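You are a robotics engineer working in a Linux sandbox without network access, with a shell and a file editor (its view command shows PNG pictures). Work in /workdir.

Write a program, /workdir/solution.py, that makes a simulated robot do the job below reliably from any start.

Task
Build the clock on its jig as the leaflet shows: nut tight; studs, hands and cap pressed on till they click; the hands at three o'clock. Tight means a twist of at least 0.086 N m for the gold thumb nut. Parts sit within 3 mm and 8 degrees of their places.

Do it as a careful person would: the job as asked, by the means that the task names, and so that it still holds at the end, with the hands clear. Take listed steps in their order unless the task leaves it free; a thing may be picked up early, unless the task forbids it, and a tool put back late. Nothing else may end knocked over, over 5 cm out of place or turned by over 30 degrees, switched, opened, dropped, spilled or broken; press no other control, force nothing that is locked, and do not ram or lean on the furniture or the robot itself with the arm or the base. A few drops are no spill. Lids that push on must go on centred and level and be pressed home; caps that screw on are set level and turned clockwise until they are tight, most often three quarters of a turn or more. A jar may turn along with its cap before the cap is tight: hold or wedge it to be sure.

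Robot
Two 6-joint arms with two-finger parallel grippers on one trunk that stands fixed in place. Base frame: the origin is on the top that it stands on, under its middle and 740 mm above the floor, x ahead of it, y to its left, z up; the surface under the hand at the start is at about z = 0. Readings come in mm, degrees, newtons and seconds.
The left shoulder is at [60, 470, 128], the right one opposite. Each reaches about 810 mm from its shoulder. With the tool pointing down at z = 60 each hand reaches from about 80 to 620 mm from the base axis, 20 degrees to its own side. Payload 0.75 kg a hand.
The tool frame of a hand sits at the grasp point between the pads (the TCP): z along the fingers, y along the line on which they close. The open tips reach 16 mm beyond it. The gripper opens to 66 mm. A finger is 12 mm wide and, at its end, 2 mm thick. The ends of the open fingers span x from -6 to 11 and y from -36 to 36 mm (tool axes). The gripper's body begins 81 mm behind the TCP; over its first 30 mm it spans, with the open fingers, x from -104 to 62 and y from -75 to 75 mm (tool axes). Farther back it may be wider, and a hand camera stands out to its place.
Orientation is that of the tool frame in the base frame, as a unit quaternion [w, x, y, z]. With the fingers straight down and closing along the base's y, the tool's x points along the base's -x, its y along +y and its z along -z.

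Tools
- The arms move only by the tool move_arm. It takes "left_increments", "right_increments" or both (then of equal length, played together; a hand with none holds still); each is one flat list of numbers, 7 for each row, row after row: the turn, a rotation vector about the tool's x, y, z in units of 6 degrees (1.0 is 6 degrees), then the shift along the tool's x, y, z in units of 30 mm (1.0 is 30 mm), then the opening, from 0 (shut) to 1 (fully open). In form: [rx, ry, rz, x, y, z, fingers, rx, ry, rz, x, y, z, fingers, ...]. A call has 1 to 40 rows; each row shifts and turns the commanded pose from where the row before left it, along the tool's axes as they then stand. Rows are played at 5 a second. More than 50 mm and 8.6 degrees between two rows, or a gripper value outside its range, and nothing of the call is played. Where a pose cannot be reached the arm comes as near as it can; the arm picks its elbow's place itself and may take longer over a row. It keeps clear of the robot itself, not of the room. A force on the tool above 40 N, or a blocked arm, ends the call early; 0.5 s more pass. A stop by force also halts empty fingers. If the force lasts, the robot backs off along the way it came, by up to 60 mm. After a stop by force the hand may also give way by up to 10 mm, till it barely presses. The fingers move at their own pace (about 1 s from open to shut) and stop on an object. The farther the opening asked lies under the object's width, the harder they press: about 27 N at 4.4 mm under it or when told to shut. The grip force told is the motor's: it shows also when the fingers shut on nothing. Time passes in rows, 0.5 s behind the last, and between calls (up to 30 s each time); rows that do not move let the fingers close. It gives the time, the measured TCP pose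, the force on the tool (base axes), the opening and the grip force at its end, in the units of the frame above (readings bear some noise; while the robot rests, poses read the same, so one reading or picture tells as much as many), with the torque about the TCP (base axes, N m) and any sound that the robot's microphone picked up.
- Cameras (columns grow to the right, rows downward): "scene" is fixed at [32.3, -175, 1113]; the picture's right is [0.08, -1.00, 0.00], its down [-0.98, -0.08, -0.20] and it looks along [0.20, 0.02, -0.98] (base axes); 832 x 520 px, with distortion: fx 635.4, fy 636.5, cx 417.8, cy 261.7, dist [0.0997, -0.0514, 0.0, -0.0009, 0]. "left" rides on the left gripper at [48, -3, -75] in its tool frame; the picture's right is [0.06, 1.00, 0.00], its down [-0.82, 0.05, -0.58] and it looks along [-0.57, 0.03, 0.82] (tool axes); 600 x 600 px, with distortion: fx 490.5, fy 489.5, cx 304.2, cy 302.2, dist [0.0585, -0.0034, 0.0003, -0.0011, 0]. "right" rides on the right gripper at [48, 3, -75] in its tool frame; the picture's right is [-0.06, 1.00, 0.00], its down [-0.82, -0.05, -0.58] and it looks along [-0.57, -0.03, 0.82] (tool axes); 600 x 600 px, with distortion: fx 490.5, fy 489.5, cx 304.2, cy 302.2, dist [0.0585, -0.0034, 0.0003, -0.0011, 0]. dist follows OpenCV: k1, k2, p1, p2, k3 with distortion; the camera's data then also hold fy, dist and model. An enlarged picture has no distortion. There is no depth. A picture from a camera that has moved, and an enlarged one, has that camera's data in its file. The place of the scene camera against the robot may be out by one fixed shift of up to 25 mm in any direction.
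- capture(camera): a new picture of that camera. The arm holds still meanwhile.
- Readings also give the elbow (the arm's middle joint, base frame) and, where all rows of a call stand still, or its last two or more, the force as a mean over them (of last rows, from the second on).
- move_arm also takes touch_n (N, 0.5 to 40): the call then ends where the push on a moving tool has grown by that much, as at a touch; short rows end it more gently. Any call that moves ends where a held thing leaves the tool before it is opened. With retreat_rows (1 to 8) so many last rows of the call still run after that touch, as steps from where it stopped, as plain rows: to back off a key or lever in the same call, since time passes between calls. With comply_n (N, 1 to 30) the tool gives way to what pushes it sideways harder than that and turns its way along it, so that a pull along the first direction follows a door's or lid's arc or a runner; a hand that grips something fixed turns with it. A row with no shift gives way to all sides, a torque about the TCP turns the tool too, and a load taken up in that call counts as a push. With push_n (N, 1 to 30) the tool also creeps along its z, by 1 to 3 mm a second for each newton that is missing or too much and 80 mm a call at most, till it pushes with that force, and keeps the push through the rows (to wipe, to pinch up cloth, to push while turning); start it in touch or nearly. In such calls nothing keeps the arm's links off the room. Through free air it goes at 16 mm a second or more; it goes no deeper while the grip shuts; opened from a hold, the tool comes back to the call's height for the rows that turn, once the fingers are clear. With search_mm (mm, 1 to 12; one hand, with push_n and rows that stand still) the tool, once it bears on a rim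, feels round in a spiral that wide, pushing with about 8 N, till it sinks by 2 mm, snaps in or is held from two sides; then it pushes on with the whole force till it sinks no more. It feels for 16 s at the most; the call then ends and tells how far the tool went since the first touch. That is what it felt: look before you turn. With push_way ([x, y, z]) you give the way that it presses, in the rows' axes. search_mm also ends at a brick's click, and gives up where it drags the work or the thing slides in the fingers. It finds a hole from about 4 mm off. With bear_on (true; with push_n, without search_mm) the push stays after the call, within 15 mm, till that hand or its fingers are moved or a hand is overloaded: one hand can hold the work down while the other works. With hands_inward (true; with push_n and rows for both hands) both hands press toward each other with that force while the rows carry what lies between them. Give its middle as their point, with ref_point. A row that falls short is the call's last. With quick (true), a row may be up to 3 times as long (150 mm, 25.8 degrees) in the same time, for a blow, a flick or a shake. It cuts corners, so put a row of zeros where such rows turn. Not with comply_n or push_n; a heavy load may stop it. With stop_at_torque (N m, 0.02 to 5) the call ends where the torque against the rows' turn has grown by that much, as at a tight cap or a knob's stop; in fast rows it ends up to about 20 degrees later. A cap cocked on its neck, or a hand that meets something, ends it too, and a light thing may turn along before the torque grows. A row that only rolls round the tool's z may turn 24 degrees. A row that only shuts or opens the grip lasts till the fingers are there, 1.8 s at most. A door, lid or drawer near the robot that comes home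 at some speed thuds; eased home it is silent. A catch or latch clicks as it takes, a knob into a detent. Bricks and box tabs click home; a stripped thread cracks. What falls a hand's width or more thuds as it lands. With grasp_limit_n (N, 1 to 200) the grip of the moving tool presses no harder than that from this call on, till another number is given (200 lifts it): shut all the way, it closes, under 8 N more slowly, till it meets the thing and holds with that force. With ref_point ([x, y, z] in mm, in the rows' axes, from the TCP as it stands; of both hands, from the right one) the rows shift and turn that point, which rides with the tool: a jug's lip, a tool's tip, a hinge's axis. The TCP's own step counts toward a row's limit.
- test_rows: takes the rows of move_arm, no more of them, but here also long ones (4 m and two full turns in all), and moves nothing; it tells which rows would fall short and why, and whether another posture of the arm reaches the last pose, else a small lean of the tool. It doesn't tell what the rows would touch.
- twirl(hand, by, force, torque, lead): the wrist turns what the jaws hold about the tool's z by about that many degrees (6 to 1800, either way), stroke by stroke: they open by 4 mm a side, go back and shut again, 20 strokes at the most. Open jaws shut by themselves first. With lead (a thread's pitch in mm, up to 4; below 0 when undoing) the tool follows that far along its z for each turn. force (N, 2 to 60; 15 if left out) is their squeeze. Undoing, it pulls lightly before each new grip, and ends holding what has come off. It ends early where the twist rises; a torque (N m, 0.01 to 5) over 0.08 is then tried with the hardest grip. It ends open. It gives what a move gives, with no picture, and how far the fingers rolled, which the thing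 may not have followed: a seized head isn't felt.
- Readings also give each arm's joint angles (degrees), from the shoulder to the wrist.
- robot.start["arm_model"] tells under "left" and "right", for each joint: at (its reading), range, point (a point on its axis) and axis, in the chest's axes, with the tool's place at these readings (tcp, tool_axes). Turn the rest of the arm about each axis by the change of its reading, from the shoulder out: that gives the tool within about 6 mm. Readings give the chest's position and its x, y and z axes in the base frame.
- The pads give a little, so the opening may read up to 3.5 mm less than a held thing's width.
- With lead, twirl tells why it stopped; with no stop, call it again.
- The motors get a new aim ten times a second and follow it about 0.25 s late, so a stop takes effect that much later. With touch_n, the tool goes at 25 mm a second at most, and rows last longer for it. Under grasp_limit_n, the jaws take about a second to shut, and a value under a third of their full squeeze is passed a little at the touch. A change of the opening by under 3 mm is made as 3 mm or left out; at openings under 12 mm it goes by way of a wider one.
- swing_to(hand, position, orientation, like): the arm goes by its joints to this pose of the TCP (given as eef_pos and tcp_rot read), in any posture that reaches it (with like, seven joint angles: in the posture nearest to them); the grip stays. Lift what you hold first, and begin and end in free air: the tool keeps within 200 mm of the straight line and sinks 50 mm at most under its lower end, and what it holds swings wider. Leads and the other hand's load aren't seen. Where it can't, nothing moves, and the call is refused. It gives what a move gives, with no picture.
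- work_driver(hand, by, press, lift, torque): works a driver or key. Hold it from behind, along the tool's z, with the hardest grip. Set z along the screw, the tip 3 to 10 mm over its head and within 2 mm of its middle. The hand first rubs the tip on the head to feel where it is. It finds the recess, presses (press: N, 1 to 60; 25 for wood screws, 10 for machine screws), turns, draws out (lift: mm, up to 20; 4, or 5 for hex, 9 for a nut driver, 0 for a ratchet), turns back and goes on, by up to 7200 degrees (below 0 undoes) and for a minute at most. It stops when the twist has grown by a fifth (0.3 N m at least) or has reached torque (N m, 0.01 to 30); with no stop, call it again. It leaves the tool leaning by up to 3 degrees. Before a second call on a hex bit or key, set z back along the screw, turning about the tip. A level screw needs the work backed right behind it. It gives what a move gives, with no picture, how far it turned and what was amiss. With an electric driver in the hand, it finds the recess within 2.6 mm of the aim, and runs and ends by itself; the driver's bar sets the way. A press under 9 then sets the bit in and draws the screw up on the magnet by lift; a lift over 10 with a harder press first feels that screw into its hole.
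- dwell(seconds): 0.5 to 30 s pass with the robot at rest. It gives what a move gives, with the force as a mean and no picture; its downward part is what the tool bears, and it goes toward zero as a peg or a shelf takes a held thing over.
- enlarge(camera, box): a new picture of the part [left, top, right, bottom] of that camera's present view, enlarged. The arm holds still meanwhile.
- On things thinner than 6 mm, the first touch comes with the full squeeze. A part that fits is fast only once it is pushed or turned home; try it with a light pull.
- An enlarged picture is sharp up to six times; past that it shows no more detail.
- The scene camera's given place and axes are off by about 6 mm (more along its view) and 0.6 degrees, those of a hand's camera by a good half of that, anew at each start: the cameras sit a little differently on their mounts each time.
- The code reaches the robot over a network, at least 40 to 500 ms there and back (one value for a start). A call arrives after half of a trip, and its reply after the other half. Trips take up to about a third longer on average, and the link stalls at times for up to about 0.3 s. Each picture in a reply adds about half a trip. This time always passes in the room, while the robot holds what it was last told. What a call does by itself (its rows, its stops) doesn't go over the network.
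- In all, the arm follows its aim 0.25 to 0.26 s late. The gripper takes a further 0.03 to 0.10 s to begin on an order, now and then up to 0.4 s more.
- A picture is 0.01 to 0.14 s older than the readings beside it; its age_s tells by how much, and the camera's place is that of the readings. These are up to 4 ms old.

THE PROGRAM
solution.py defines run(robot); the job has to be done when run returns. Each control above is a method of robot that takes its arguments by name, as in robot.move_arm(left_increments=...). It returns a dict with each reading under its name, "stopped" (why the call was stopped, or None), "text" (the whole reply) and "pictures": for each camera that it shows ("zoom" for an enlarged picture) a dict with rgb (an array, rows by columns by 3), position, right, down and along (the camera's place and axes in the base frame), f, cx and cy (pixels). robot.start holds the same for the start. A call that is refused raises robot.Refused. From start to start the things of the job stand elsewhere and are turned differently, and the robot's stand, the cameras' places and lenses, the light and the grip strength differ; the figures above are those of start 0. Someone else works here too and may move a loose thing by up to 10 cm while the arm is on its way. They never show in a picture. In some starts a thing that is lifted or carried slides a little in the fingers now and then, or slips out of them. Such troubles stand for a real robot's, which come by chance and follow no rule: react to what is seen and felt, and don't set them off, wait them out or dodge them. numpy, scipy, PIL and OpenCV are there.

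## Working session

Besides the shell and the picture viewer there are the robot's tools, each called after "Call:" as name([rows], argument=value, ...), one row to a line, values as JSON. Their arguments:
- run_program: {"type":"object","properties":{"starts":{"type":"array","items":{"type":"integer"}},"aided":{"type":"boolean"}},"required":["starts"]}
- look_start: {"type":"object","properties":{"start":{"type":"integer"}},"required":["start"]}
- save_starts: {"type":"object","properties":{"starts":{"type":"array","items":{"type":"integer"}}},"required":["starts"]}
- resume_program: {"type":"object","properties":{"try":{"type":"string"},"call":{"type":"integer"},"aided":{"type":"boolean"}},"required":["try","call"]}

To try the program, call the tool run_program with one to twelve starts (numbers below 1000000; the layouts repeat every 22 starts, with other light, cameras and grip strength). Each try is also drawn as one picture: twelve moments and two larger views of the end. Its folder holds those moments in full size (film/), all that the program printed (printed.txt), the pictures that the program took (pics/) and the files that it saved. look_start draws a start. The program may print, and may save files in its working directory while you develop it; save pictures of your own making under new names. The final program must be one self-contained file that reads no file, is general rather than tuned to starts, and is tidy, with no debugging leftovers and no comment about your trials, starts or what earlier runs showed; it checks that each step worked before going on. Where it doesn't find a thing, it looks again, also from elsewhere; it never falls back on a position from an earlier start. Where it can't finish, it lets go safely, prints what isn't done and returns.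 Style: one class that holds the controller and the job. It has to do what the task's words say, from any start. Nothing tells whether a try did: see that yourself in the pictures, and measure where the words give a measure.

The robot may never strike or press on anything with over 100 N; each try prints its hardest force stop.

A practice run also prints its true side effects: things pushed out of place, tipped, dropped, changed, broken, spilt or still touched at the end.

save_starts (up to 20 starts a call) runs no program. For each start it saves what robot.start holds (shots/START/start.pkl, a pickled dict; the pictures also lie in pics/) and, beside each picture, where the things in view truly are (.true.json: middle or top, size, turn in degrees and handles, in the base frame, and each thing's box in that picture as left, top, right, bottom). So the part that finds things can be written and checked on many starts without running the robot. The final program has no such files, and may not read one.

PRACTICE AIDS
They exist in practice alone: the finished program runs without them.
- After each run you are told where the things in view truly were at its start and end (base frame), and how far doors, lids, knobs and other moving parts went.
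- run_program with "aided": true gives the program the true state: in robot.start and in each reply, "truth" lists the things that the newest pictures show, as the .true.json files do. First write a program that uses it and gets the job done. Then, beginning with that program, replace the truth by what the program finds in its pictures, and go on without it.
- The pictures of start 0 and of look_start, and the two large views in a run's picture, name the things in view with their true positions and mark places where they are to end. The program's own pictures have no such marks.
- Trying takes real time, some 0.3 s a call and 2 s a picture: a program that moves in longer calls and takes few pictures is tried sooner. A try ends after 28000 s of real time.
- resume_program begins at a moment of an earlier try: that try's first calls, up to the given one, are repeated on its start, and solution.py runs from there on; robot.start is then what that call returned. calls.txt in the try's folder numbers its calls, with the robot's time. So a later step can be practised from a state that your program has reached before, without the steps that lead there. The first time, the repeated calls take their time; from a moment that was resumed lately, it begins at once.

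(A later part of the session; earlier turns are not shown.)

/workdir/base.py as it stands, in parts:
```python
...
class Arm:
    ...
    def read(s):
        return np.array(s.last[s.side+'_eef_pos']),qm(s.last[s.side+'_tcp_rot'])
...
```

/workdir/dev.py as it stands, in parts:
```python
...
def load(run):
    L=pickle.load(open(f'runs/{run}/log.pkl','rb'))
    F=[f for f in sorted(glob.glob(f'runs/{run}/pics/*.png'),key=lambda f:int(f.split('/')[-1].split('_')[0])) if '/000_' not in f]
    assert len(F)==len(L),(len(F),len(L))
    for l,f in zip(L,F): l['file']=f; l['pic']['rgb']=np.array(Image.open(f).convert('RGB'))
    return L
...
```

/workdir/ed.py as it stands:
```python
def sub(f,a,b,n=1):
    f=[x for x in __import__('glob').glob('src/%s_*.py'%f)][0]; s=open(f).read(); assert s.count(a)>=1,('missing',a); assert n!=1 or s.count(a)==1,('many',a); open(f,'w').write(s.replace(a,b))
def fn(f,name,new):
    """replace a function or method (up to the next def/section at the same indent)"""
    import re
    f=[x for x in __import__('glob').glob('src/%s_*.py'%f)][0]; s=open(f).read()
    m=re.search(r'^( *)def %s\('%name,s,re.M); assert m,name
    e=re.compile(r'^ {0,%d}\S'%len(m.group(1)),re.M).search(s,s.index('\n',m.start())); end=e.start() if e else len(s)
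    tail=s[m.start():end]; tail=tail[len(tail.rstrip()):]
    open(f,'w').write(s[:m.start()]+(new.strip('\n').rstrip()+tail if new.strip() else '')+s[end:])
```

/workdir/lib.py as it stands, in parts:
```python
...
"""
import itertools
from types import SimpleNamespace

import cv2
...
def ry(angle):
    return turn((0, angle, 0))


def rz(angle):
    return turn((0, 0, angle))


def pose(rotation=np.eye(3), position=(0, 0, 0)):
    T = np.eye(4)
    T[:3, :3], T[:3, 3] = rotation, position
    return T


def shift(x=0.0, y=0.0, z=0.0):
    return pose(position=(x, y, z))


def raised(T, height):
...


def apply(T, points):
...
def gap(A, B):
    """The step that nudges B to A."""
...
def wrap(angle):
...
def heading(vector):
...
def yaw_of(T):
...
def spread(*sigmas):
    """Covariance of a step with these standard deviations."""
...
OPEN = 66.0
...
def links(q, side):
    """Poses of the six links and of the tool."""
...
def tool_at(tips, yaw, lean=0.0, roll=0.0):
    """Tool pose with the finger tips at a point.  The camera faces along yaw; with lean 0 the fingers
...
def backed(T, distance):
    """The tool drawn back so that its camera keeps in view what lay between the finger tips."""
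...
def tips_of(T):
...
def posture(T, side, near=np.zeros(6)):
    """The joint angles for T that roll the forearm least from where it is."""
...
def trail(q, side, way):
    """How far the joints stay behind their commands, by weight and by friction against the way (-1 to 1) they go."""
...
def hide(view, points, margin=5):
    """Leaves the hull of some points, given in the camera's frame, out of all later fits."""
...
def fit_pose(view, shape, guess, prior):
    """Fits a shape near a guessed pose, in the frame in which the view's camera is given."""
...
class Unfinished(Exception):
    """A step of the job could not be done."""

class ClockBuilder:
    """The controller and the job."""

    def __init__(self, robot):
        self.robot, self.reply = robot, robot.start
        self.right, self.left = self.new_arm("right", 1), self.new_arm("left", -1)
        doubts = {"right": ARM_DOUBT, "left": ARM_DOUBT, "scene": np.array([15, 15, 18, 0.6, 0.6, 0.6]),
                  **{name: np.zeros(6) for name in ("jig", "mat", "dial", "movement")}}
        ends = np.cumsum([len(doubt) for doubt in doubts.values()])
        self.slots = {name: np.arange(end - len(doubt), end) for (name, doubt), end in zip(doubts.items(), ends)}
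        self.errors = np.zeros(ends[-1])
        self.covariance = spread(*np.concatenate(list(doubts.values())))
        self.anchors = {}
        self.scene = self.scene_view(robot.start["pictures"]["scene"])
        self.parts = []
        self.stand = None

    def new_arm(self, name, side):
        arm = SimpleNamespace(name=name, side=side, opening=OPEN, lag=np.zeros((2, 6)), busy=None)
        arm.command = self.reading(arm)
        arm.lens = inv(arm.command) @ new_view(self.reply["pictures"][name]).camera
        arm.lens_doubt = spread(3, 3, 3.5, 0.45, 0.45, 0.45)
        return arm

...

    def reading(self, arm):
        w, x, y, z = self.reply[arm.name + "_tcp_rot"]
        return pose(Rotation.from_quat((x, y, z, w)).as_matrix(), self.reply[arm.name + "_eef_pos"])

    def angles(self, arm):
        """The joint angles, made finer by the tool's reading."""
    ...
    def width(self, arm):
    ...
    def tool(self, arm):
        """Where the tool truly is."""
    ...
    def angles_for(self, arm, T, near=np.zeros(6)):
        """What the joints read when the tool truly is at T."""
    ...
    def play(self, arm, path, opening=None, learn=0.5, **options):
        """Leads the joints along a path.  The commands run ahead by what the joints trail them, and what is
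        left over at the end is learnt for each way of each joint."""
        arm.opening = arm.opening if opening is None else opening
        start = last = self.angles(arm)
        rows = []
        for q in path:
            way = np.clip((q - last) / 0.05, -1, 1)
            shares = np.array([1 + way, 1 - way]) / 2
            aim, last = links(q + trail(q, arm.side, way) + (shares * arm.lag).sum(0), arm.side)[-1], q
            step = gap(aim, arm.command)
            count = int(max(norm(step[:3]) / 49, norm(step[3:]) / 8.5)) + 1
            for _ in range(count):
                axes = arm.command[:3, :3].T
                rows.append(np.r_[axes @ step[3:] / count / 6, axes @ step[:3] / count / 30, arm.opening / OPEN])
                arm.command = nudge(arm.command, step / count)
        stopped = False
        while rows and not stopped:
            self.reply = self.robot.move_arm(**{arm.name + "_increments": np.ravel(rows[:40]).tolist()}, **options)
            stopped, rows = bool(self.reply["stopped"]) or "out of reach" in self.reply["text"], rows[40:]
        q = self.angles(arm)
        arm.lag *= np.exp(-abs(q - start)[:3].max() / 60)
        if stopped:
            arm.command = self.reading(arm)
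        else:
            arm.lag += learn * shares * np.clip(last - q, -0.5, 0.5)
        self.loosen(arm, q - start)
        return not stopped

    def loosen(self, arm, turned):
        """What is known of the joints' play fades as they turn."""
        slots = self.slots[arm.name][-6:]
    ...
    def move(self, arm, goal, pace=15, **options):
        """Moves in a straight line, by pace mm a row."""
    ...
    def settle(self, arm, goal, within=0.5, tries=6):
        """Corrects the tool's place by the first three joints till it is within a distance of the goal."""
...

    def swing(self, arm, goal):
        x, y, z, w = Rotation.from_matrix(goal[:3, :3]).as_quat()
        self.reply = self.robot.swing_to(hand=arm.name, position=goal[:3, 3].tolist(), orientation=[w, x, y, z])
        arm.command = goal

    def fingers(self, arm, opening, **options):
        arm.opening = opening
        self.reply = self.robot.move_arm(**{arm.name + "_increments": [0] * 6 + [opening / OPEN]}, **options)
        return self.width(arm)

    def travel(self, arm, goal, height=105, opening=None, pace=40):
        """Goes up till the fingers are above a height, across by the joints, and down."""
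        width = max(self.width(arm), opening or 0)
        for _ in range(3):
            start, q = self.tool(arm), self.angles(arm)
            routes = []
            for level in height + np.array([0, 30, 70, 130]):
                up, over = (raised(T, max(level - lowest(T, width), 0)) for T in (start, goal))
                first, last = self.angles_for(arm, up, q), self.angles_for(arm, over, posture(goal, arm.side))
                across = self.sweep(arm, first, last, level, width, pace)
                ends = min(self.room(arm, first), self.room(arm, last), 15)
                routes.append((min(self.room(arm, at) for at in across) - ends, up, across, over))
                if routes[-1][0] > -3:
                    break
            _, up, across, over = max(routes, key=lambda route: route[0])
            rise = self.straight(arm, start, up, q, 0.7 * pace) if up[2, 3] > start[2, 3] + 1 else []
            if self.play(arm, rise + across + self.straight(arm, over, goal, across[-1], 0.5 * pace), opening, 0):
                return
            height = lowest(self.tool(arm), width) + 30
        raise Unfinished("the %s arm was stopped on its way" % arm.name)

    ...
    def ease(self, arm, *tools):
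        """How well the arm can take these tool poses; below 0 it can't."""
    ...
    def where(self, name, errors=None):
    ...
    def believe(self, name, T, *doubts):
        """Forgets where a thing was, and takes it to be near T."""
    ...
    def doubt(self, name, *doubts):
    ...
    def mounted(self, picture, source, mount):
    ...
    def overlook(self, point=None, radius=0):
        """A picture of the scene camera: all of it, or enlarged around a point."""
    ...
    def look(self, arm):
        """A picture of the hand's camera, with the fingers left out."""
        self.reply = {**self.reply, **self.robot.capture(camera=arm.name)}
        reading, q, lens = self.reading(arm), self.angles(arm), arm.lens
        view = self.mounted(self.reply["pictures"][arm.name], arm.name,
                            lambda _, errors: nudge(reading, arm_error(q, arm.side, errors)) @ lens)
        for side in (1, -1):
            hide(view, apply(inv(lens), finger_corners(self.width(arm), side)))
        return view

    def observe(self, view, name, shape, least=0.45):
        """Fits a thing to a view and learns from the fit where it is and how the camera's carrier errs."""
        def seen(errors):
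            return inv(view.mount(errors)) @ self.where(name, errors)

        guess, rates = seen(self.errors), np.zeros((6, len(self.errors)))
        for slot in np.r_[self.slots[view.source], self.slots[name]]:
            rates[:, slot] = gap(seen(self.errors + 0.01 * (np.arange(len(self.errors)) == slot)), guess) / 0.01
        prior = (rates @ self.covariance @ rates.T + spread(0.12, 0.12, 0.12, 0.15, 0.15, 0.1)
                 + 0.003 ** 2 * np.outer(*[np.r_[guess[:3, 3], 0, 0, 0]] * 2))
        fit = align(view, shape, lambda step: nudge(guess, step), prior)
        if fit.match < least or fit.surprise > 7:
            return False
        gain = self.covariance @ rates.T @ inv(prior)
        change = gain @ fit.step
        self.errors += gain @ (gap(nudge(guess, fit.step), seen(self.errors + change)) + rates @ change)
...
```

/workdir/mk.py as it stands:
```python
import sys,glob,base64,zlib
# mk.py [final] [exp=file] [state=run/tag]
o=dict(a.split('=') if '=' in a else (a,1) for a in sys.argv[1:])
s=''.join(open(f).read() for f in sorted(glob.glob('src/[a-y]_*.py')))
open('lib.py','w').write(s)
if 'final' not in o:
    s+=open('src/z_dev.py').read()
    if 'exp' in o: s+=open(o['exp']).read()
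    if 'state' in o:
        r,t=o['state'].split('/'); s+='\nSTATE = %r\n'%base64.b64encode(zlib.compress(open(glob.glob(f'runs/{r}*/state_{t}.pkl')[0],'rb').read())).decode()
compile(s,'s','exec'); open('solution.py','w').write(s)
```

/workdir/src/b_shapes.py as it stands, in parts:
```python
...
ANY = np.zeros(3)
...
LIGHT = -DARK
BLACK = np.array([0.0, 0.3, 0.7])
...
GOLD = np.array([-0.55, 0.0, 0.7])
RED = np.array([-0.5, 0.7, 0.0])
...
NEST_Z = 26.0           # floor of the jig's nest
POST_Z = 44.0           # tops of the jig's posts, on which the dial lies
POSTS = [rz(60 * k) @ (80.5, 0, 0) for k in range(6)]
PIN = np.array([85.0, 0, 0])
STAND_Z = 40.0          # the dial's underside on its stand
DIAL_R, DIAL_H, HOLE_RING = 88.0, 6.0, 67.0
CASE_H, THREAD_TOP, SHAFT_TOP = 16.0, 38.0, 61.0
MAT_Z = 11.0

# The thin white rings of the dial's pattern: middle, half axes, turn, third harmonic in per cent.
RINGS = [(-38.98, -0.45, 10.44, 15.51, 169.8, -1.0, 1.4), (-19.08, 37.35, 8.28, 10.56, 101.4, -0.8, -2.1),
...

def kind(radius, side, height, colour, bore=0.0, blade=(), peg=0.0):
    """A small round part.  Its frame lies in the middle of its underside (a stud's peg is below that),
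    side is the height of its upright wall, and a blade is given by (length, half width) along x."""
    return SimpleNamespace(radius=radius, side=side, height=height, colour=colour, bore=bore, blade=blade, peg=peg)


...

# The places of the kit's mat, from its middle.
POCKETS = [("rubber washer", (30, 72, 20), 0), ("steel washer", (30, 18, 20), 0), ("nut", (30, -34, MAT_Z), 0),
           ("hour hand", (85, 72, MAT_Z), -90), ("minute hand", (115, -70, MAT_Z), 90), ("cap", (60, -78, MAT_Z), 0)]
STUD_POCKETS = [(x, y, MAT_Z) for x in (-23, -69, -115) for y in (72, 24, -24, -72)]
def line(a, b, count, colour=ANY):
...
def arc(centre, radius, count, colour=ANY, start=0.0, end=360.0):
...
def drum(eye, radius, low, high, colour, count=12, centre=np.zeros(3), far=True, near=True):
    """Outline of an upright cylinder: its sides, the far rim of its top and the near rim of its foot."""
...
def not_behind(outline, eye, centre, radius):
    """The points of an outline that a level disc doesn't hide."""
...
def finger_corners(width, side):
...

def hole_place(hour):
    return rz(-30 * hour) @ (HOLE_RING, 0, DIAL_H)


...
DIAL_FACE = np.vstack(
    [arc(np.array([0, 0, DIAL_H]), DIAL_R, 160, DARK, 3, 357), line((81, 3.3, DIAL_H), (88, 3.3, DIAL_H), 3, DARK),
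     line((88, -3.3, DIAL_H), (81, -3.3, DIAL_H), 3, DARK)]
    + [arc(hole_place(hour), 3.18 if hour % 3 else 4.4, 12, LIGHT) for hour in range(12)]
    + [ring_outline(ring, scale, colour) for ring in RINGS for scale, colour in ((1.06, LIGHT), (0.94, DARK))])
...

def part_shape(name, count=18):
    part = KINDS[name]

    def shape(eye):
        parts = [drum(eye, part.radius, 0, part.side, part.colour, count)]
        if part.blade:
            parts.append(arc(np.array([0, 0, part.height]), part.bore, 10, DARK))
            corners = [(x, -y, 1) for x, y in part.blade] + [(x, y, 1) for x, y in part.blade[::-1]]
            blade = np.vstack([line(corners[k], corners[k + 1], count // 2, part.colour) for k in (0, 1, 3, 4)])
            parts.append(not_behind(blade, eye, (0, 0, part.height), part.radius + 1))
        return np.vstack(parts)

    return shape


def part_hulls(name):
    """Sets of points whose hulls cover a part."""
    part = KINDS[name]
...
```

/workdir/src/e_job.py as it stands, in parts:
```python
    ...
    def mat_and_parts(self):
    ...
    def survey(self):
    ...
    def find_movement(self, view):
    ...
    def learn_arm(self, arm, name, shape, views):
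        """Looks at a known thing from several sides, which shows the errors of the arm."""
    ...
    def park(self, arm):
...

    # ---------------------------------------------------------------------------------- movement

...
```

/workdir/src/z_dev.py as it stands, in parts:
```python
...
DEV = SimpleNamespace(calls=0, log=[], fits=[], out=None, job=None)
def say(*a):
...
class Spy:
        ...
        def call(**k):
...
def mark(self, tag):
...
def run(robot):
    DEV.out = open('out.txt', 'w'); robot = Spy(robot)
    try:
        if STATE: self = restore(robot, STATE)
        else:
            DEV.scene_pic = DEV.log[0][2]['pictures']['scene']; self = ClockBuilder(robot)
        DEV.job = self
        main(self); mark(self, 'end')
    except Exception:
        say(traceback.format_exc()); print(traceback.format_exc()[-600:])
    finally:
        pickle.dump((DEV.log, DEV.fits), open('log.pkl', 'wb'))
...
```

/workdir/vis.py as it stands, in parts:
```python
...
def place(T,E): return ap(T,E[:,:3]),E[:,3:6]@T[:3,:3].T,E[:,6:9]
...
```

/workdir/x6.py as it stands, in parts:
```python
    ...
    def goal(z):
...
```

```bash
cd /workdir && cat > p.py <<'E'
from ed import *
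s=open('src/b_shapes.py').read()
a=s.index('def kind('); b=s.index('# The places of the kit')
s=s[:a]+'''def kind(radius, side, height, colour, grip, entry, bore=0.0, blade=(), peg=0.0):
    """A small round part.  Its frame lies in the middle of its underside (a stud's peg is below that),
    side is the height of its upright wall, and a blade is given by (length, half width) along x.  The finger
    tips hold it at the height grip, and it meets its shaft or hole at the height entry above its home."""
    return SimpleNamespace(radius=radius, side=side, height=height, colour=colour, grip=grip, entry=entry,
                           bore=bore, blade=blade, peg=peg)


KINDS = {
    "rubber washer": kind(13.0, 4.0, 4.0, BLACK, -1.5, 45, bore=4.3),
    "steel washer": kind(14.5, 1.6, 1.6, ANY, -2.2, 35, bore=4.3),
    "nut": kind(12.0, 9.6, 10.0, GOLD, 2.5, 29, bore=4.3),
    "gold stud": kind(8.9, 9.2, 12.0, GOLD, 3.5, 5, peg=5.0),
    "pearl stud": kind(6.5, 9.3, 12.0, LIGHT, 3.5, 5, peg=5.0),
    "hour hand": kind(7.5, 8.1, 8.1, RED, 2.3, 22, bore=2.5, blade=((9, 3.95), (30.9, 5.66), (44.4, 0.6))),
    "minute hand": kind(7.5, 8.1, 8.1, LIGHT, 2.3, 13.5, bore=1.75, blade=((9, 3.65), (43.3, 4.1), (62.4, 0.6))),
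    "cap": kind(6.0, 8.7, 10.0, BLACK, 2.8, 5),
}

'''+s[b:]
s=s.replace('(115, -70, MAT_Z)','(115, -72, MAT_Z)')
s=s.replace('''POST_Z = 44.0           # tops of the jig's posts, on which the dial lies
''','''POST_Z = 44.0           # tops of the jig's posts
DIAL_Z = 46.0           # the dial's underside on the jig
''')
open('src/b_shapes.py','w').write(s)
fn('b','part_shape','''
def part_shape(name, count=18):
    part = KINDS[name]

    def shape(eye):
        outline = drum(eye, part.radius, 0, part.side, part.colour, count)
        if name == "gold stud":     # its wall mirrors what is around it, but its dome stays bright
            return np.vstack([outline, arc((0, 0, part.side), part.radius, count, GOLD, heading(eye) - 75, heading(eye) + 75)])
        if not part.blade:
            return outline
        corners = [(x, -y, 1) for x, y in part.blade] + [(x, y, 1) for x, y in part.blade[::-1]]
        blade = np.vstack([line(corners[k], corners[k + 1], count // 2, part.colour) for k in (0, 1, 3, 4)])
        return np.vstack([outline[(outline[:, 0] < 6) | (outline[:, 2] > 0)], arc((0, 0, part.height), part.bore, 10, -part.colour),
                          not_behind(blade, eye, (0, 0, part.height), part.radius + 1)])

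    return shape
''')
sub('d','''class ClockBuilder:''','''class Mishap(Exception):
    """Something went wrong that another attempt may put right."""


class ClockBuilder:''')
sub('d','''        self.stand = None
''','''        self.stand = None
        self.sounds = []
''')
sub('d','lag=np.zeros((2, 6)), busy=None)','lag=np.zeros((2, 6)), adrift=False, busy=None, load=None)')
sub('d','''    def reading(self, arm):''','''    def call(self, control, **arguments):
        self.reply = getattr(self.robot, control)(**arguments)
        self.sounds += re.findall("snap|click|pop|crack", str(self.reply.get("heard")))

    def reading(self, arm):''')
sub('a','import itertools\n','import itertools\nimport re\n')
sub('d','''self.reply = self.robot.move_arm(**{arm.name + "_increments": np.ravel''','''self.call("move_arm", **{arm.name + "_increments": np.ravel''')
sub('d','''self.reply = self.robot.move_arm(**{arm.name + "_increments": [0]''','''self.call("move_arm", **{arm.name + "_increments": [0]''')
sub('d','''            arm.command = self.reading(arm)
        else:
''','''            sag = trail(q, arm.side, 0)
            arm.command = links(q + np.sign(sag) * np.maximum(np.sign(sag) * trail(q, arm.side, -np.sign(sag)), 0), arm.side)[-1]
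            arm.adrift = True
        else:
''')
sub('d','''        self.loosen(arm, q - start)
        return not stopped''','''        self.loosen(arm, q - start)
        if arm.load and self.width(arm) < 0.5 * arm.load.width:
            arm.load = None
            raise Mishap("it slipped out of the fingers")
        return not stopped''')
fn('d','swing','''
    def swing(self, arm, goal):
        """Goes to a pose given outright, after which the commanded pose is known."""
        x, y, z, w = Rotation.from_matrix(goal[:3, :3]).as_quat()
        like = np.insert(posture(goal, arm.side, self.angles(arm)), 2, 0)
        self.call("swing_to", hand=arm.name, position=goal[:3, 3].tolist(), orientation=[w, x, y, z], like=like.tolist())
        arm.command, arm.adrift = goal, False
''')
sub('d','''            if self.play(arm, rise + across +''','''            if arm.adrift:
                self.play(arm, rise or [q], learn=0)
                self.swing(arm, arm.command)
                rise = []
            if self.play(arm, rise + across +''')
sub('d','''        self.reply = {**self.reply, **self.robot.capture(camera=arm.name)}
''','')
sub('d','''view = self.mounted(self.reply["pictures"][arm.name], arm.name,''','''view = self.mounted(self.robot.capture(camera=arm.name)["pictures"][arm.name], arm.name,''')
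sub('d','''            hide(view, apply(inv(lens), finger_corners(self.width(arm), side)))
        return view
''','''            hide(view, apply(inv(lens), finger_corners(self.width(arm), side)))
        if arm.load and arm.load.hulls:
            self.check_load(arm, view)
        return view

    def check_load(self, arm, view):
        """Finds how the held thing lies in the fingers, and leaves it out of the view."""
        load, view.camera = arm.load, arm.lens
        still = fit_pose(view, load.shape, load.pose, spread(0.4, 0.2, 0.15, 0.3, 1, 1.5 * load.turns))
        slid = fit_pose(view, load.shape, load.pose, spread(2.5, 0.3, 2.5, 1, 6, 5 * load.turns))
        best = slid if slid.match > still.match + 0.15 else still
        say('  load m%.2f' % still.match, still.step.round(1), 'm%.2f' % slid.match, slid.step.round(1), 'SLID' * (best is slid))
        if best.match > 0.5:
            load.pose = best.pose
        for hull in load.hulls:
            hide(view, apply(inv(arm.lens) @ load.pose, hull))
        view.camera = view.mount(self.errors)
''')
s=open('src/e_job.py').read()
a=s.index('    # ---------------------------------------------------------------------------------- movement')
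s=s[:a]+'''    # ---------------------------------------------------------------------------------- handling

    def grasp(self, arm, place, width, shape, hulls, turns):
        """Shuts the fingers on a thing of that width which lies at a place."""
        held = self.fingers(arm, 0)
        if not width - 4.5 < held < width + 1.5:
            raise Mishap("the fingers missed it")
        arm.load = SimpleNamespace(pose=inv(self.tool(arm)) @ place, width=held, shape=shape, hulls=hulls, turns=turns)

    def release(self, arm, opening):
        """Takes the strain out of the arm, then opens the fingers."""
        arm.load = None
        self.play(arm, [self.angles(arm)], learn=0)
        self.fingers(arm, opening)

    def carried(self, arm):
        return self.tool(arm) @ arm.load.pose

    def bring(self, arm, place, pace, **options):
        """Moves the held thing to a place."""
        return self.move(arm, place @ inv(arm.load.pose), pace, **options)

    # ---------------------------------------------------------------------------------- movement

    def movement_grip(self, yaw, lean):
        return tool_at(apply(self.where("movement"), (0, 0, 28)), yaw, lean) @ shift(z=3)

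    def nest(self, height=0):
        return raised(self.where("jig"), NEST_Z + height)

    def seat_movement(self):
        def merit(option):
            arm, yaw, lean = option
            arm.busy = "movement"
            take = self.movement_grip(yaw, lean)
            return self.ease(arm, take, self.nest() @ inv(self.where("movement")) @ take) + lean / 10

        arm, yaw, lean = max(itertools.product((self.right, self.left), range(-180, 180, 10), (0, -20, -35, -45, -55)), key=merit)
        say('plan', arm.name, yaw, lean, merit((arm, yaw, lean)))
        self.travel(arm, backed(self.movement_grip(yaw, lean), 80), opening=OPEN)
        self.doubt("movement", 2, 2, 2, 0, 0, 2)
        for distance, pace, opening in ((25, 15, OPEN), (6, 6, 30), (0, 3, 30)):
            if not self.observe(self.look(arm), "movement", movement_shape):
                raise Mishap("it is not where it was")
            self.move(arm, backed(self.movement_grip(yaw, lean), distance), pace, opening=opening)
        self.grasp(arm, self.where("movement"), 8, movement_shape, MOVEMENT_HULLS, True)
        self.move(arm, raised(self.tool(arm), 20))
        self.look(arm)
        self.travel(arm, self.nest(30) @ inv(arm.load.pose), 110)
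        for height, pace in ((14, 5), (7, 3), (0, 3)):
            self.observe(self.look(arm), "jig", jig_shape)
            self.bring(arm, self.nest(height), pace, learn=0.5 * (height > 10))
        self.release(arm, 30)
        self.move(arm, backed(self.tool(arm), 70), opening=OPEN)
        self.believe("movement", self.nest(), 1, 1, 2, 2, 2, 2)
        view = self.look(arm)
        self.observe(view, "jig", jig_shape)
        self.observe(view, "movement", nested_shape)
        say('NEST', gap(self.where("movement"), self.nest()))
        self.believe("movement", self.nest(), 0.6, 0.6, 0, 0, 0, 1)
        if arm is self.left:
            self.park(arm)
        self.left.busy = self.right.busy = None

    # -------------------------------------------------------------------------------------- dial

    @staticmethod
    def tipped(side, angle, pivot):
        """The dial with its rim raised at one side, about a line that lies beyond its middle."""
        return pose(rz(side)) @ shift(-pivot) @ pose(ry(-angle)) @ shift(pivot) @ pose(rz(-side))

    @staticmethod
    def rim_grip(side, roll):
        return tool_at(rz(side) @ (DIAL_R - 24, 0, DIAL_H / 2), side + 180, -90, roll)

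    def plan_dial(self):
        def merit(option):
            arm, side, roll = option
            arm.busy = "dial"
            take = raised(self.where("dial") @ self.tipped(side, 16, 25) @ self.rim_grip(side, roll), -4)
            put = raised(self.where("jig"), 62) @ self.tipped(side, 8, 0) @ self.rim_grip(side, roll)
            tools = take, take @ shift(z=-45), put, put @ shift(z=-45)
            return (self.ease(arm, *(raised(T, 14) for T in tools), raised(take, 50), raised(put, 40))
                    + 4 * (15 <= side % 60 <= 45))

        best = max(itertools.product((self.right, self.left), range(0, 360, 5), (90, -90)), key=merit)
        say('plan', best[0].name, best[1:], merit(best))
        return best

    def see_dial(self, arm):
        """Finds how the held dial lies in the fingers."""
        self.believe("dial", self.carried(arm), 3, 3, 3, 3, 3, 3)
        if self.observe(self.overlook(self.where("dial")[:3, 3], 110), "dial", dial_shape):
            say('  dial in hand', gap(inv(self.tool(arm)) @ self.where("dial"), arm.load.pose))
            arm.load.pose = inv(self.tool(arm)) @ self.where("dial")

    def lay_dial(self):
        arm, side, roll = self.plan_dial()
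        if arm is self.left:
            self.park(self.right)

        def grip(out, up):
            dial = self.where("dial") @ shift(*rz(side) @ (out, 0, up)) @ self.tipped(side, 16, 25)
            return dial @ self.rim_grip(side, roll)

        def over(height, angle):
            return pose(self.where("jig")[:3, :3], (*self.where("movement")[:2, 3], height)) @ self.tipped(side, angle, 0)

        self.travel(arm, grip(40, 45), opening=OPEN)
        for out, up in ((35, 12), (28, -4)):
            if not self.observe(self.look(arm), "dial", dial_shape):
                raise Mishap("it is not where it was")
            self.move(arm, grip(out, up), 7)
        self.move(arm, grip(0, -4), 6)
        self.move(arm, grip(0, 0), 1, opening=0, learn=0)
        self.grasp(arm, self.tool(arm) @ inv(self.rim_grip(side, roll)), DIAL_H, dial_shape, [], True)
        self.move(arm, raised(self.tool(arm), 55), 8)
        self.see_dial(arm)
        self.bring(arm, pose(self.carried(arm)[:3, :3], (*self.carried(arm)[:2, 3], 112)) @ self.tipped(side, -10, 0), 10)
        self.bring(arm, over(108, 5), 20)
        for height, angle in ((97, 5), (91, 5), (82, 5), (74, 5), (67, 6), (63, 6.3), (60, 6.7)):
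            self.bring(arm, over(height, angle), 3, learn=0.5 * (height > 80))
            self.see_dial(arm)
        self.release(arm, 12)
        for opening in (22, 38, OPEN):
            self.fingers(arm, opening)
        self.move(arm, shift(*rz(side) @ (45, 0, 0)) @ self.tool(arm), 7)
        self.believe("dial", raised(self.where("jig"), DIAL_Z), 2, 2, 3, 3, 3, 3)
        self.observe(self.overlook(self.where("dial")[:3, 3], 110), "dial", dial_shape)
        self.observe(self.look(arm), "dial", dial_shape)
        say('DIAL', gap(self.where("dial"), raised(self.where("jig"), DIAL_Z)))
        self.left.busy = self.right.busy = None
        if arm is self.left:
            self.park(arm)

    # ------------------------------------------------------------------------------- small parts

    def clock_shape(self):
        """What the parts on the dial leave to be seen of it."""
        discs = [(apply(part.pose, (0, 0, z)), KINDS[part.name].radius + 1.5) for part in self.parts if part.on == "dial"
                 for z in (0.1, KINDS[part.name].height)]

        def shape(eye):
            outline = DIAL_FACE
            for centre, radius in discs:
                outline = not_behind(outline, eye, centre, radius)
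            return outline

        return shape

    def place_of(self, part):
        return self.where(part.on) @ part.pose

    def see_work(self, arm, base):
        view = self.look(arm)
        if base == "dial":
            self.observe(view, "dial", self.clock_shape())
        else:
            self.observe(view, "jig", jig_shape)
            self.observe(view, "movement", nested_shape)
        return view

    def plan_part(self, part, base, home):
        """The arm, the lean, and the yaws of the hand at the part and at its home."""
        kind, here, there = KINDS[part.name], self.place_of(part), self.where(base) @ home
        arm, options = self.right, []
        yaws = range(-180, 180, 15)
        inward = heading(self.where(base)[:3, 3] - there[:3, 3]) if kind.peg else 50

        def merit(place, yaw, lean, liked):
            T = tool_at(apply(place, (0, 0, kind.grip)), yaw, lean)
            return self.ease(arm, T, raised(T, 105 - tips_of(T)[2])) - abs(wrap(yaw - liked)) / 40

        for lean in (0,) if part.name == "nut" else (0, 10, 20, 30):
            if kind.blade:
                pairs = [(yaw_of(here) + angle, yaw_of(there) + angle) for angle in (-45, -30, -15, 0, 15, 30, 45, 135, 150, 165, 180, 195, 210, 225)]
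            else:
                pairs = [(max(yaws, key=lambda yaw: merit(here, yaw, lean, 20)),
                          max(yaws, key=lambda yaw: merit(there, yaw, lean, 50) - max(abs(wrap(yaw - inward)) - 80, 0) / 10))]
            options += [(min(merit(here, a, lean, 20), merit(there, b, lean, b)) - lean / 2, lean, a, b) for a, b in pairs]
            if max(options)[0] > 15:
                break
        say('plan', part.name, np.round(max(options), 1))
        return arm, *max(options)[1:]

    def take(self, arm, part, yaw, lean):
        kind, shape = KINDS[part.name], part_shape(part.name)

        def grip(distance):
            return backed(tool_at(apply(self.place_of(part), (0, 0, kind.grip)), yaw, lean), distance)

        self.travel(arm, grip(32), opening=OPEN)
        for distance, pace in ((14, 6), (5, 3)):
            view = self.look(arm)
            self.observe(view, "mat", self.mat_and_parts())
            fit = fit_pose(view, shape, self.place_of(part), spread(1, 1, 0, 0, 0, 3 * bool(kind.blade)))
            say('  part m%.2f' % fit.match, fit.step.round(1))
            if fit.match < 0.5:
                raise Mishap("it is not where it was")
            part.pose = inv(self.where(part.on)) @ fit.pose
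            self.move(arm, grip(distance), pace, opening=2 * kind.radius + 14)
        for _ in range(3):
            self.move(arm, grip(0), 3)
            if norm((tips_of(self.tool(arm)) - tips_of(grip(0))) * (1, 1, 1.3)) < 1.3:
                break
        self.grasp(arm, self.place_of(part), 2 * kind.radius, shape, part_hulls(part.name), bool(kind.blade))
        say('  grip', arm.load.pose[:3, 3])
        arm.load.pose[1, 3] = 0
        part.on = None
        self.move(arm, raised(self.tool(arm), 22), 6, learn=0)
        self.look(arm)

    def lower(self, arm, base, aim, until, step):
        """Lowers the held part along its shaft or into its hole, to a height above its home.  Where it
        catches, it is slid round in a widening spiral with a light push."""
        def height():
            return self.carried(arm)[2, 3] - aim(0)[2, 3]

        caught = 0
        while height() > until:
            before = height()
            aside = rz(137 * caught) @ (0.45 * np.sqrt(max(caught - 1, 0)), 0, 0)
            self.bring(arm, shift(*aside) @ aim(before - (2.5 if caught else step)), 3, learn=0)
            say('      off', (self.carried(arm) - aim(0))[:3, 3].round(1), caught)
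            if before - height() > 1:
                caught = 0
            elif caught > 16:
                raise Mishap("it doesn't go on")
            else:
                caught += 1
                if caught % 3 == 1:
                    self.see_work(arm, base)

    def press(self, arm, depths):
        """Presses down from where the hand rests, harder each time, till there is a click."""
        rest = self.tool(arm)
        for depth in depths:
            if "snap" in self.sounds or self.reply[arm.name + "_contact_force"][2] > 31:
                break
            self.move(arm, raised(rest, -depth), 3, learn=0)

    def put(self, arm, part, base, home, yaw, lean, until):
        kind = KINDS[part.name]
        turned = rz(yaw_of(self.where(base) @ home) if kind.blade else yaw_of(tool_at((0, 0, 0), yaw, lean) @ arm.load.pose))

        def aim(height):
            return pose(turned, apply(self.where(base) @ home, (0, 0, height)))

        self.travel(arm, aim(kind.entry + 16) @ inv(arm.load.pose))
        self.see_work(arm, base)
        self.bring(arm, aim(kind.entry + 7), 3)
        self.see_work(arm, base)
        for height in (4, 1.5):
            self.bring(arm, aim(kind.entry + height), 3)
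        self.sounds.clear()
        self.lower(arm, base, aim, until, 4.5 if kind.bore > 4 else 3)

    def leave(self, arm, part, base, home):
        self.release(arm, 2 * KINDS[part.name].radius + 12)
        part.on, part.pose = base, home
        self.move(arm, raised(self.tool(arm), 18), 6, learn=0)
        fit = fit_pose(self.see_work(arm, base), part_shape(part.name), self.place_of(part),
                       spread(0.2, 0.2, 1, 0, 0, 3 * bool(KINDS[part.name].blade)))
        say('LEFT', part.name, self.sounds, 'm%.2f' % fit.match, fit.step.round(1))

    def press_home(self, arm, part, yaw):
        """Presses on the top of a part with the finger tips."""
        kind = KINDS[part.name]
        top = tool_at(apply(self.place_of(part), (0, 0, kind.height + 1)), yaw)
        self.move(arm, raised(top, 16), 6)
        self.fingers(arm, 8 if kind.bore else 0)
        for height in (8, 3, 0):
            self.move(arm, raised(top, height), 3, learn=0.5 * (height > 0))
        self.press(arm, (3, 5, 7, 8.5, 10))
        self.move(arm, raised(top, 14), 4, learn=0)

    def tighten(self, arm, home):
        """Turns the nut clockwise, stroke by stroke, till its twist holds the wrist back."""
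        def grip(yaw):
            return tool_at(apply(self.where("dial") @ home, (0, 0, max(7 - 0.75 * turned / 360, 3))), yaw)

        def roll(yaws):
            path = [self.angles(arm)]
            for angle in yaws:
                path.append(self.angles_for(arm, grip(angle), path[-1]))
            self.play(arm, path[1:], learn=0)
            return (path[-1] - self.angles(arm))[5]

        middle = arm.side * self.angles(arm)[0]
        yaw, turned, twist, proof = middle - arm.side * self.angles(arm)[5], 0, 0, 0
        while proof < 0.28:
            if turned > 3300:
                raise Unfinished("the nut doesn't get tight")
            step = min(10 if twist > 0.07 else 40, yaw - middle + 165)
            behind = roll(np.linspace(yaw, yaw - step, 6)[1:])
            yaw, turned = yaw - step, turned + step
            felt = -self.reading(arm)[:3, 2] @ self.reply[arm.name + "_moment"]
            twist = (WRIST_STIFFNESS * behind + felt) / 2
            proof = max(proof + twist - TIGHT, 0)
            say('      nut %.0f lag %.3f felt %.3f proof %.2f' % (turned, WRIST_STIFFNESS * behind, felt, proof))
            if yaw < middle - 160 and proof < 0.28:
                self.release(arm, 40)
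                roll(np.linspace(yaw, middle + 165, 41)[1:])
                yaw = middle + 165
                self.see_work(arm, "dial")
                self.settle(arm, grip(yaw), 1.2, 2)
                self.fingers(arm, 0)

    def fit_part(self, name, base, home):
        part = max((part for part in self.parts if part.name == name and part.on == "mat"), key=lambda part: part.pose[0, 3])
        arm, lean, take_yaw, put_yaw = self.plan_part(part, base, home)
        self.take(arm, part, take_yaw, lean)
        if name == "nut":
            self.put(arm, part, base, raised(home, 4.7), put_yaw, lean, 1.2)
            self.press(arm, (1.5,))
            part.on, part.pose = base, home
            self.tighten(arm, home)
        elif "washer" in name:
            self.put(arm, part, base, home, put_yaw, lean, 7)
        else:
            self.put(arm, part, base, home, put_yaw, lean, 2.2)
            self.press(arm, (4, 6, 7.5))
        self.leave(arm, part, base, home)
        if name != "nut" and "washer" not in name and self.sounds[-1:] != ["snap"]:
            self.sounds.clear()
            self.press_home(arm, part, put_yaw)
            say('PRESSED', self.sounds)

    def build(self):
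        self.survey()
        self.learn_arm(self.left, "dial", dial_shape, [(-60, 0, 90), (-130, -35, 90), (0, -35, 90)])
        self.park(self.left)
        self.learn_arm(self.right, "dial", dial_shape, [(60, 0, 90), (0, -35, 90)])
        self.learn_arm(self.right, "jig", jig_shape, [(-40, -35, 120), (45, 0, 120)])
        self.park(self.right)
        mark(self, 'surveyed')
        for _ in range(3):
            try:
                self.seat_movement()
                break
            except Mishap as trouble:
                say('MISHAP', trouble)
                for arm in (self.right, self.left):
                    self.park(arm)
                self.find_movement(self.overlook())
        mark(self, 'movement')
        self.fit_part("rubber washer", "movement", shift(z=CASE_H))
        mark(self, 'rubber')
        self.lay_dial()
        mark(self, 'dial')
        self.fit_part("steel washer", "dial", shift(z=DIAL_H))
        self.fit_part("nut", "dial", shift(z=DIAL_H + 1.6))
        mark(self, 'nut')
        for hour in (0, 3, 6, 9, 1, 2, 4, 5, 7, 8, 10, 11):
            self.fit_part("pearl stud" if hour % 3 else "gold stud", "dial", pose(position=hole_place(hour)))
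        mark(self, 'studs')
        self.fit_part("hour hand", "dial", pose(rz(-90), (0, 0, DIAL_H + 13)))
        self.fit_part("minute hand", "dial", shift(z=DIAL_H + 21.5))
        self.fit_part("cap", "dial", shift(z=DIAL_H + 30.5))
        self.park(self.right)


def run(robot):
    ClockBuilder(robot).build()
'''
open('src/e_job.py','w').write(s)
sub('b','''def hole_place(hour):''','''MOVEMENT_HULLS = [np.array(list(itertools.product((-29, 29), (-29, 29), (0, CASE_H)))),
                  np.array(list(itertools.product((28, 55), (-12, 12), (0, 2))))]


def hole_place(hour):''')
sub('a','''PLAY = ''','''WRIST_STIFFNESS = 0.115     # N m for each degree that the last joint is held back
PLAY = ''')
sub('b','''MAT_Z = 11.0
''','''MAT_Z = 11.0
TIGHT = 0.086           # N m
''')
sub('z',"""    except Exception:
        say(traceback.format_exc()); print(traceback.format_exc()[-600:])""","""    except Exception as e:
        say(traceback.format_exc()); print(repr(e)[:200], [f.name for f in traceback.extract_tb(e.__traceback__) if f.name != 'g'][3:])
        if DEV.job: mark(DEV.job, 'fail')""")
E
python3 p.py; python3 mk.py
```

```text
(no output)
```

Call:
run_program(starts=[0,2,3,4])

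```text
start 0: the program crashed; ended at 731 s after 563 calls; force stops 0; side effects: clock stud2 is still touched; picture: runs/024_start0/film.png
truly, at the start (base frame, mm): clock movement middle [436.0, 119.0, 30.0], turned -3.0 degrees; poured dial middle [261.0, -19.0, 43.0], turned -41.0 degrees; rubber washer middle [340.0, -316.0, 22.0], turned 98.0 degrees; steel washer middle [347.0, -369.0, 21.0], turned 98.0 degrees; gold thumb nut middle [354.0, -421.0, 16.0], turned 98.0 degrees; gold stud middle [261.0, -472.0, 14.0], turned 98.0 degrees; gold stud middle [300.0, -418.0, 14.0], turned 98.0 degrees; gold stud middle [203.0, -383.0, 14.0], turned 98.0 degrees; gold stud middle [209.0, -430.0, 14.0], turned 98.0 degrees; pearl stud middle [196.0, -335.0, 14.0], turned 98.0 degrees; pearl stud middle [248.0, -376.0, 14.0], turned 98.0 degrees; pearl stud middle [216.0, -478.0, 14.0], turned 98.0 degrees; pearl stud middle [288.0, -323.0, 14.0], turned 98.0 degrees; pearl stud middle [255.0, -424.0, 14.0], turned 98.0 degrees; pearl stud middle [307.0, -465.0, 14.0], turned 98.0 degrees; pearl stud middle [294.0, -370.0, 14.0], turned 98.0 degrees
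truly, at the end (base frame, mm): clock movement middle [311.0, -185.0, 57.0], turned -91.0 degrees; poured dial middle [298.0, -185.0, 49.0], turned -90.0 degrees; steel washer middle [298.0, -185.0, 53.0], turned 126.0 degrees; gold thumb nut middle [298.0, -185.0, 59.0], turned 97.0 degrees; gold stud middle [298.0, -252.0, 55.0], turned 127.0 degrees; gold stud middle [365.0, -185.0, 55.0], turned -173.0 degrees; gold stud middle [231.0, -185.0, 55.0], turned 159.0 degrees; gold stud middle [298.0, -118.0, 55.0], turned 150.0 degrees; pearl stud middle [240.0, -151.0, 56.0], turned 158.0 degrees; pearl stud middle [356.0, -219.0, 55.0], turned 157.0 degrees; pearl stud middle [331.0, -243.0, 55.0], turned 127.0 degrees; pearl stud middle [240.0, -218.0, 55.0], turned 127.0 degrees; short hour hand middle [395.0, -327.0, 15.0], turned -82.0 degrees; long minute hand middle [438.0, -421.0, 15.0], turned 8.0 degrees; black end cap middle [388.0, -461.0, 16.0], turned 98.0 degrees; dial rest middle [261.0, -19.0, 20.0], turned 114.0 degrees
Mishap("it doesn't go on") ['fit_part', 'put', 'lower']
Traceback (most recent call last):
  File "solution.py", line 1408, in run
    main(self); mark(self, 'end')
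    ~~~~^^^^^^
  File "solution.py", line 1414, in main
    def main(self): self.build()
                    ~~~~~~~~~~^^
  File "solution.py", line 1335, in build
    self.fit_part("pearl stud" if hour % 3 else "gold stud", "dial", pose(position=hole_place(hour)))
    ~~~~~~~~~~~~~^^^^^^^^^^^^^^^^^^^^^^^^^^^^^^^^^^^^^^^^^^^^^^^^^^^^^^^^^^^^^^^^^^^^^^^^^^^^^^^^^^^^
  File "solution.py", line 1301, in fit_part
    self.put(arm, part, base, home, put_yaw, lean, 2.2)
    ~~~~~~~~^^^^^^^^^^^^^^^^^^^^^^^^^^^^^^^^^^^^^^^^^^^
  File "solution.py", line 1236, in put
    self.lower(arm, base, aim, until, 4.5 if kind.bore > 4 else 3)
    ~~~~~~~~~~^^^^^^^^^^^^^^^^^^^^^^^^^^^^^^^^^^^^^^^^^^^^^^^^^^^^
  File "solution.py", line 1208, in lower
    raise Mishap("it doesn't go on")
<run_path>.Mishap: it doesn't go on

During handling of the above exception, another exception occurred:

Traceback (most recent call last):
  File "solution.py", line 1411, in run
    if DEV.job: mark(DEV.job, 'fail')
                ~~~~^^^^^^^^^^^^^^^^^
  File "solution.py", line 1394, in mark
    pickle.dump(d, open('state_%s.pkl' % tag, 'wb')); say('MARK', tag, 'cpu %.0f' % time.process_time())
    ~~~~~~~~~~~^^^^^^^^^^^^^^^^^^^^^^^^^^^^^^^^^^^^^
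AttributeError: Can't get local object 'part_shape.<locals>.shape'

start 2: the program ran to its end; ended at 576 s after 368 calls; force stops 0; side effects: none; picture: runs/024_start2/film.png
truly, at the start (base frame, mm): clock movement middle [524.0, 109.0, 30.0], turned -15.0 degrees; poured dial middle [208.0, -68.0, 43.0], turned -65.0 degrees; rubber washer middle [341.0, -339.0, 22.0], turned 96.0 degrees; steel washer middle [347.0, -393.0, 21.0], turned 96.0 degrees; gold thumb nut middle [353.0, -445.0, 16.0], turned 96.0 degrees; gold stud middle [259.0, -493.0, 14.0], turned 96.0 degrees; gold stud middle [299.0, -440.0, 14.0], turned 96.0 degrees; gold stud middle [203.0, -403.0, 14.0], turned 96.0 degrees; gold stud middle [208.0, -451.0, 14.0], turned 96.0 degrees; pearl stud middle [197.0, -355.0, 14.0], turned 96.0 degrees; pearl stud middle [248.0, -398.0, 14.0], turned 96.0 degrees; pearl stud middle [213.0, -498.0, 14.0], turned 96.0 degrees; pearl stud middle [289.0, -345.0, 14.0], turned 96.0 degrees; pearl stud middle [254.0, -446.0, 14.0], turned 96.0 degrees; pearl stud middle [305.0, -488.0, 14.0], turned 96.0 degrees; pearl stud middle [294.0, -393.0, 14.0], turned 96.0 degrees
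truly, at the end (base frame, mm): clock movement middle [361.0, -185.0, 57.0], turned -90.0 degrees; poured dial middle [347.0, -185.0, 49.0], turned -90.0 degrees; steel washer middle [347.0, -185.0, 53.0], turned 125.0 degrees; gold thumb nut middle [348.0, -185.0, 59.0], turned 104.0 degrees; gold stud middle [347.0, -252.0, 55.0], turned 111.0 degrees; gold stud middle [414.0, -185.0, 55.0], turned -174.0 degrees; gold stud middle [280.0, -185.0, 55.0], turned 141.0 degrees; gold stud middle [208.0, -451.0, 14.0], turned 96.0 degrees; pearl stud middle [197.0, -355.0, 14.0], turned 96.0 degrees; pearl stud middle [248.0, -398.0, 14.0], turned 96.0 degrees; pearl stud middle [213.0, -499.0, 14.0], turned 96.0 degrees; pearl stud middle [288.0, -345.0, 14.0], turned 96.0 degrees; pearl stud middle [253.0, -446.0, 14.0], turned 96.0 degrees; pearl stud middle [304.0, -488.0, 14.0], turned 96.0 degrees; pearl stud middle [294.0, -393.0, 14.0], turned 96.0 degrees; pearl stud middle [243.0, -350.0, 14.0], turned 96.0 degrees
Unfinished('the right arm was stopped on its way') ['fit_part', 'take', 'travel']

start 3: the program ran to its end; ended at 192 s after 126 calls; force stops 0; side effects: none; picture: runs/024_start3/film.png
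truly, at the start (base frame, mm): clock movement middle [424.0, 90.0, 30.0], turned -31.0 degrees; poured dial middle [201.0, -24.0, 43.0], turned -85.0 degrees; rubber washer middle [334.0, -353.0, 22.0], turned 95.0 degrees; steel washer middle [339.0, -407.0, 21.0], turned 95.0 degrees; gold thumb nut middle [344.0, -459.0, 16.0], turned 95.0 degrees; gold stud middle [249.0, -505.0, 14.0], turned 95.0 degrees; gold stud middle [290.0, -453.0, 14.0], turned 95.0 degrees; gold stud middle [194.0, -414.0, 14.0], turned 95.0 degrees; gold stud middle [199.0, -462.0, 14.0], turned 95.0 degrees; pearl stud middle [190.0, -366.0, 14.0], turned 95.0 degrees; pearl stud middle [240.0, -410.0, 14.0], turned 95.0 degrees; pearl stud middle [203.0, -510.0, 14.0], turned 95.0 degrees; pearl stud middle [282.0, -358.0, 14.0], turned 95.0 degrees; pearl stud middle [245.0, -458.0, 14.0], turned 95.0 degrees; pearl stud middle [295.0, -501.0, 14.0], turned 95.0 degrees; pearl stud middle [286.0, -406.0, 14.0], turned 95.0 degrees
truly, at the end (base frame, mm): clock movement middle [311.0, -185.0, 56.0], turned -90.0 degrees; poured dial middle [298.0, -184.0, 54.0], turned -88.0 degrees; steel washer middle [339.0, -407.0, 21.0], turned 95.0 degrees; gold thumb nut middle [344.0, -459.0, 16.0], turned 95.0 degrees; gold stud middle [249.0, -505.0, 14.0], turned 95.0 degrees; gold stud middle [290.0, -453.0, 14.0], turned 95.0 degrees; gold stud middle [194.0, -414.0, 14.0], turned 95.0 degrees; gold stud middle [199.0, -462.0, 14.0], turned 95.0 degrees; pearl stud middle [240.0, -410.0, 14.0], turned 95.0 degrees; pearl stud middle [203.0, -510.0, 14.0], turned 95.0 degrees; pearl stud middle [282.0, -358.0, 14.0], turned 95.0 degrees; pearl stud middle [244.0, -458.0, 14.0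], turned 95.0 degrees; pearl stud middle [295.0, -501.0, 14.0], turned 95.0 degrees; pearl stud middle [286.0, -406.0, 14.0], turned 95.0 degrees; short hour hand middle [391.0, -366.0, 15.0], turned -85.0 degrees; long minute hand middle [430.0, -462.0, 15.0], turned 5.0 degrees
Unfinished('the right arm was stopped on its way') ['fit_part', 'take', 'travel']

start 4: the program ran to its end; ended at 566 s after 331 calls; force stops 0; side effects: none; picture: runs/024_start4/film.png
truly, at the start (base frame, mm): clock movement middle [499.0, 105.0, 30.0], turned 22.0 degrees; poured dial middle [288.0, -10.0, 43.0], turned -46.0 degrees; rubber washer middle [358.0, -366.0, 22.0], turned 83.0 degrees; steel washer middle [351.0, -419.0, 21.0], turned 83.0 degrees; gold thumb nut middle [345.0, -471.0, 16.0], turned 83.0 degrees; gold stud middle [242.0, -497.0, 14.0], turned 83.0 degrees; gold stud middle [294.0, -455.0, 14.0], turned 83.0 degrees; gold stud middle [208.0, -396.0, 14.0], turned 83.0 degrees; gold stud middle [202.0, -443.0, 14.0], turned 83.0 degrees; pearl stud middle [214.0, -348.0, 14.0], turned 83.0 degrees; pearl stud middle [254.0, -401.0, 14.0], turned 83.0 degrees; pearl stud middle [197.0, -491.0, 14.0], turned 83.0 degrees; pearl stud middle [305.0, -359.0, 14.0], turned 83.0 degrees; pearl stud middle [248.0, -449.0, 14.0], turned 83.0 degrees; pearl stud middle [288.0, -502.0, 14.0], turned 83.0 degrees; pearl stud middle [300.0, -407.0, 14.0], turned 83.0 degrees
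truly, at the end (base frame, mm): clock movement middle [361.0, -185.0, 57.0], turned -90.0 degrees; poured dial middle [348.0, -185.0, 49.0], turned -90.0 degrees; steel washer middle [348.0, -185.0, 53.0], turned 113.0 degrees; gold thumb nut middle [348.0, -185.0, 59.0], turned 80.0 degrees; gold stud middle [348.0, -252.0, 55.0], turned 83.0 degrees; gold stud middle [415.0, -185.0, 55.0], turned 172.0 degrees; gold stud middle [208.0, -396.0, 14.0], turned 83.0 degrees; gold stud middle [202.0, -443.0, 14.0], turned 83.0 degrees; pearl stud middle [214.0, -348.0, 14.0], turned 83.0 degrees; pearl stud middle [254.0, -401.0, 14.0], turned 83.0 degrees; pearl stud middle [196.0, -491.0, 14.0], turned 83.0 degrees; pearl stud middle [305.0, -359.0, 14.0], turned 83.0 degrees; pearl stud middle [299.0, -407.0, 14.0], turned 83.0 degrees; pearl stud middle [259.0, -354.0, 14.0], turned 83.0 degrees; short hour hand middle [410.0, -391.0, 15.0], turned -97.0 degrees; long minute hand middle [428.0, -492.0, 15.0], turned -7.0 degrees
Mishap('it is not where it was') ['fit_part', 'take']
```

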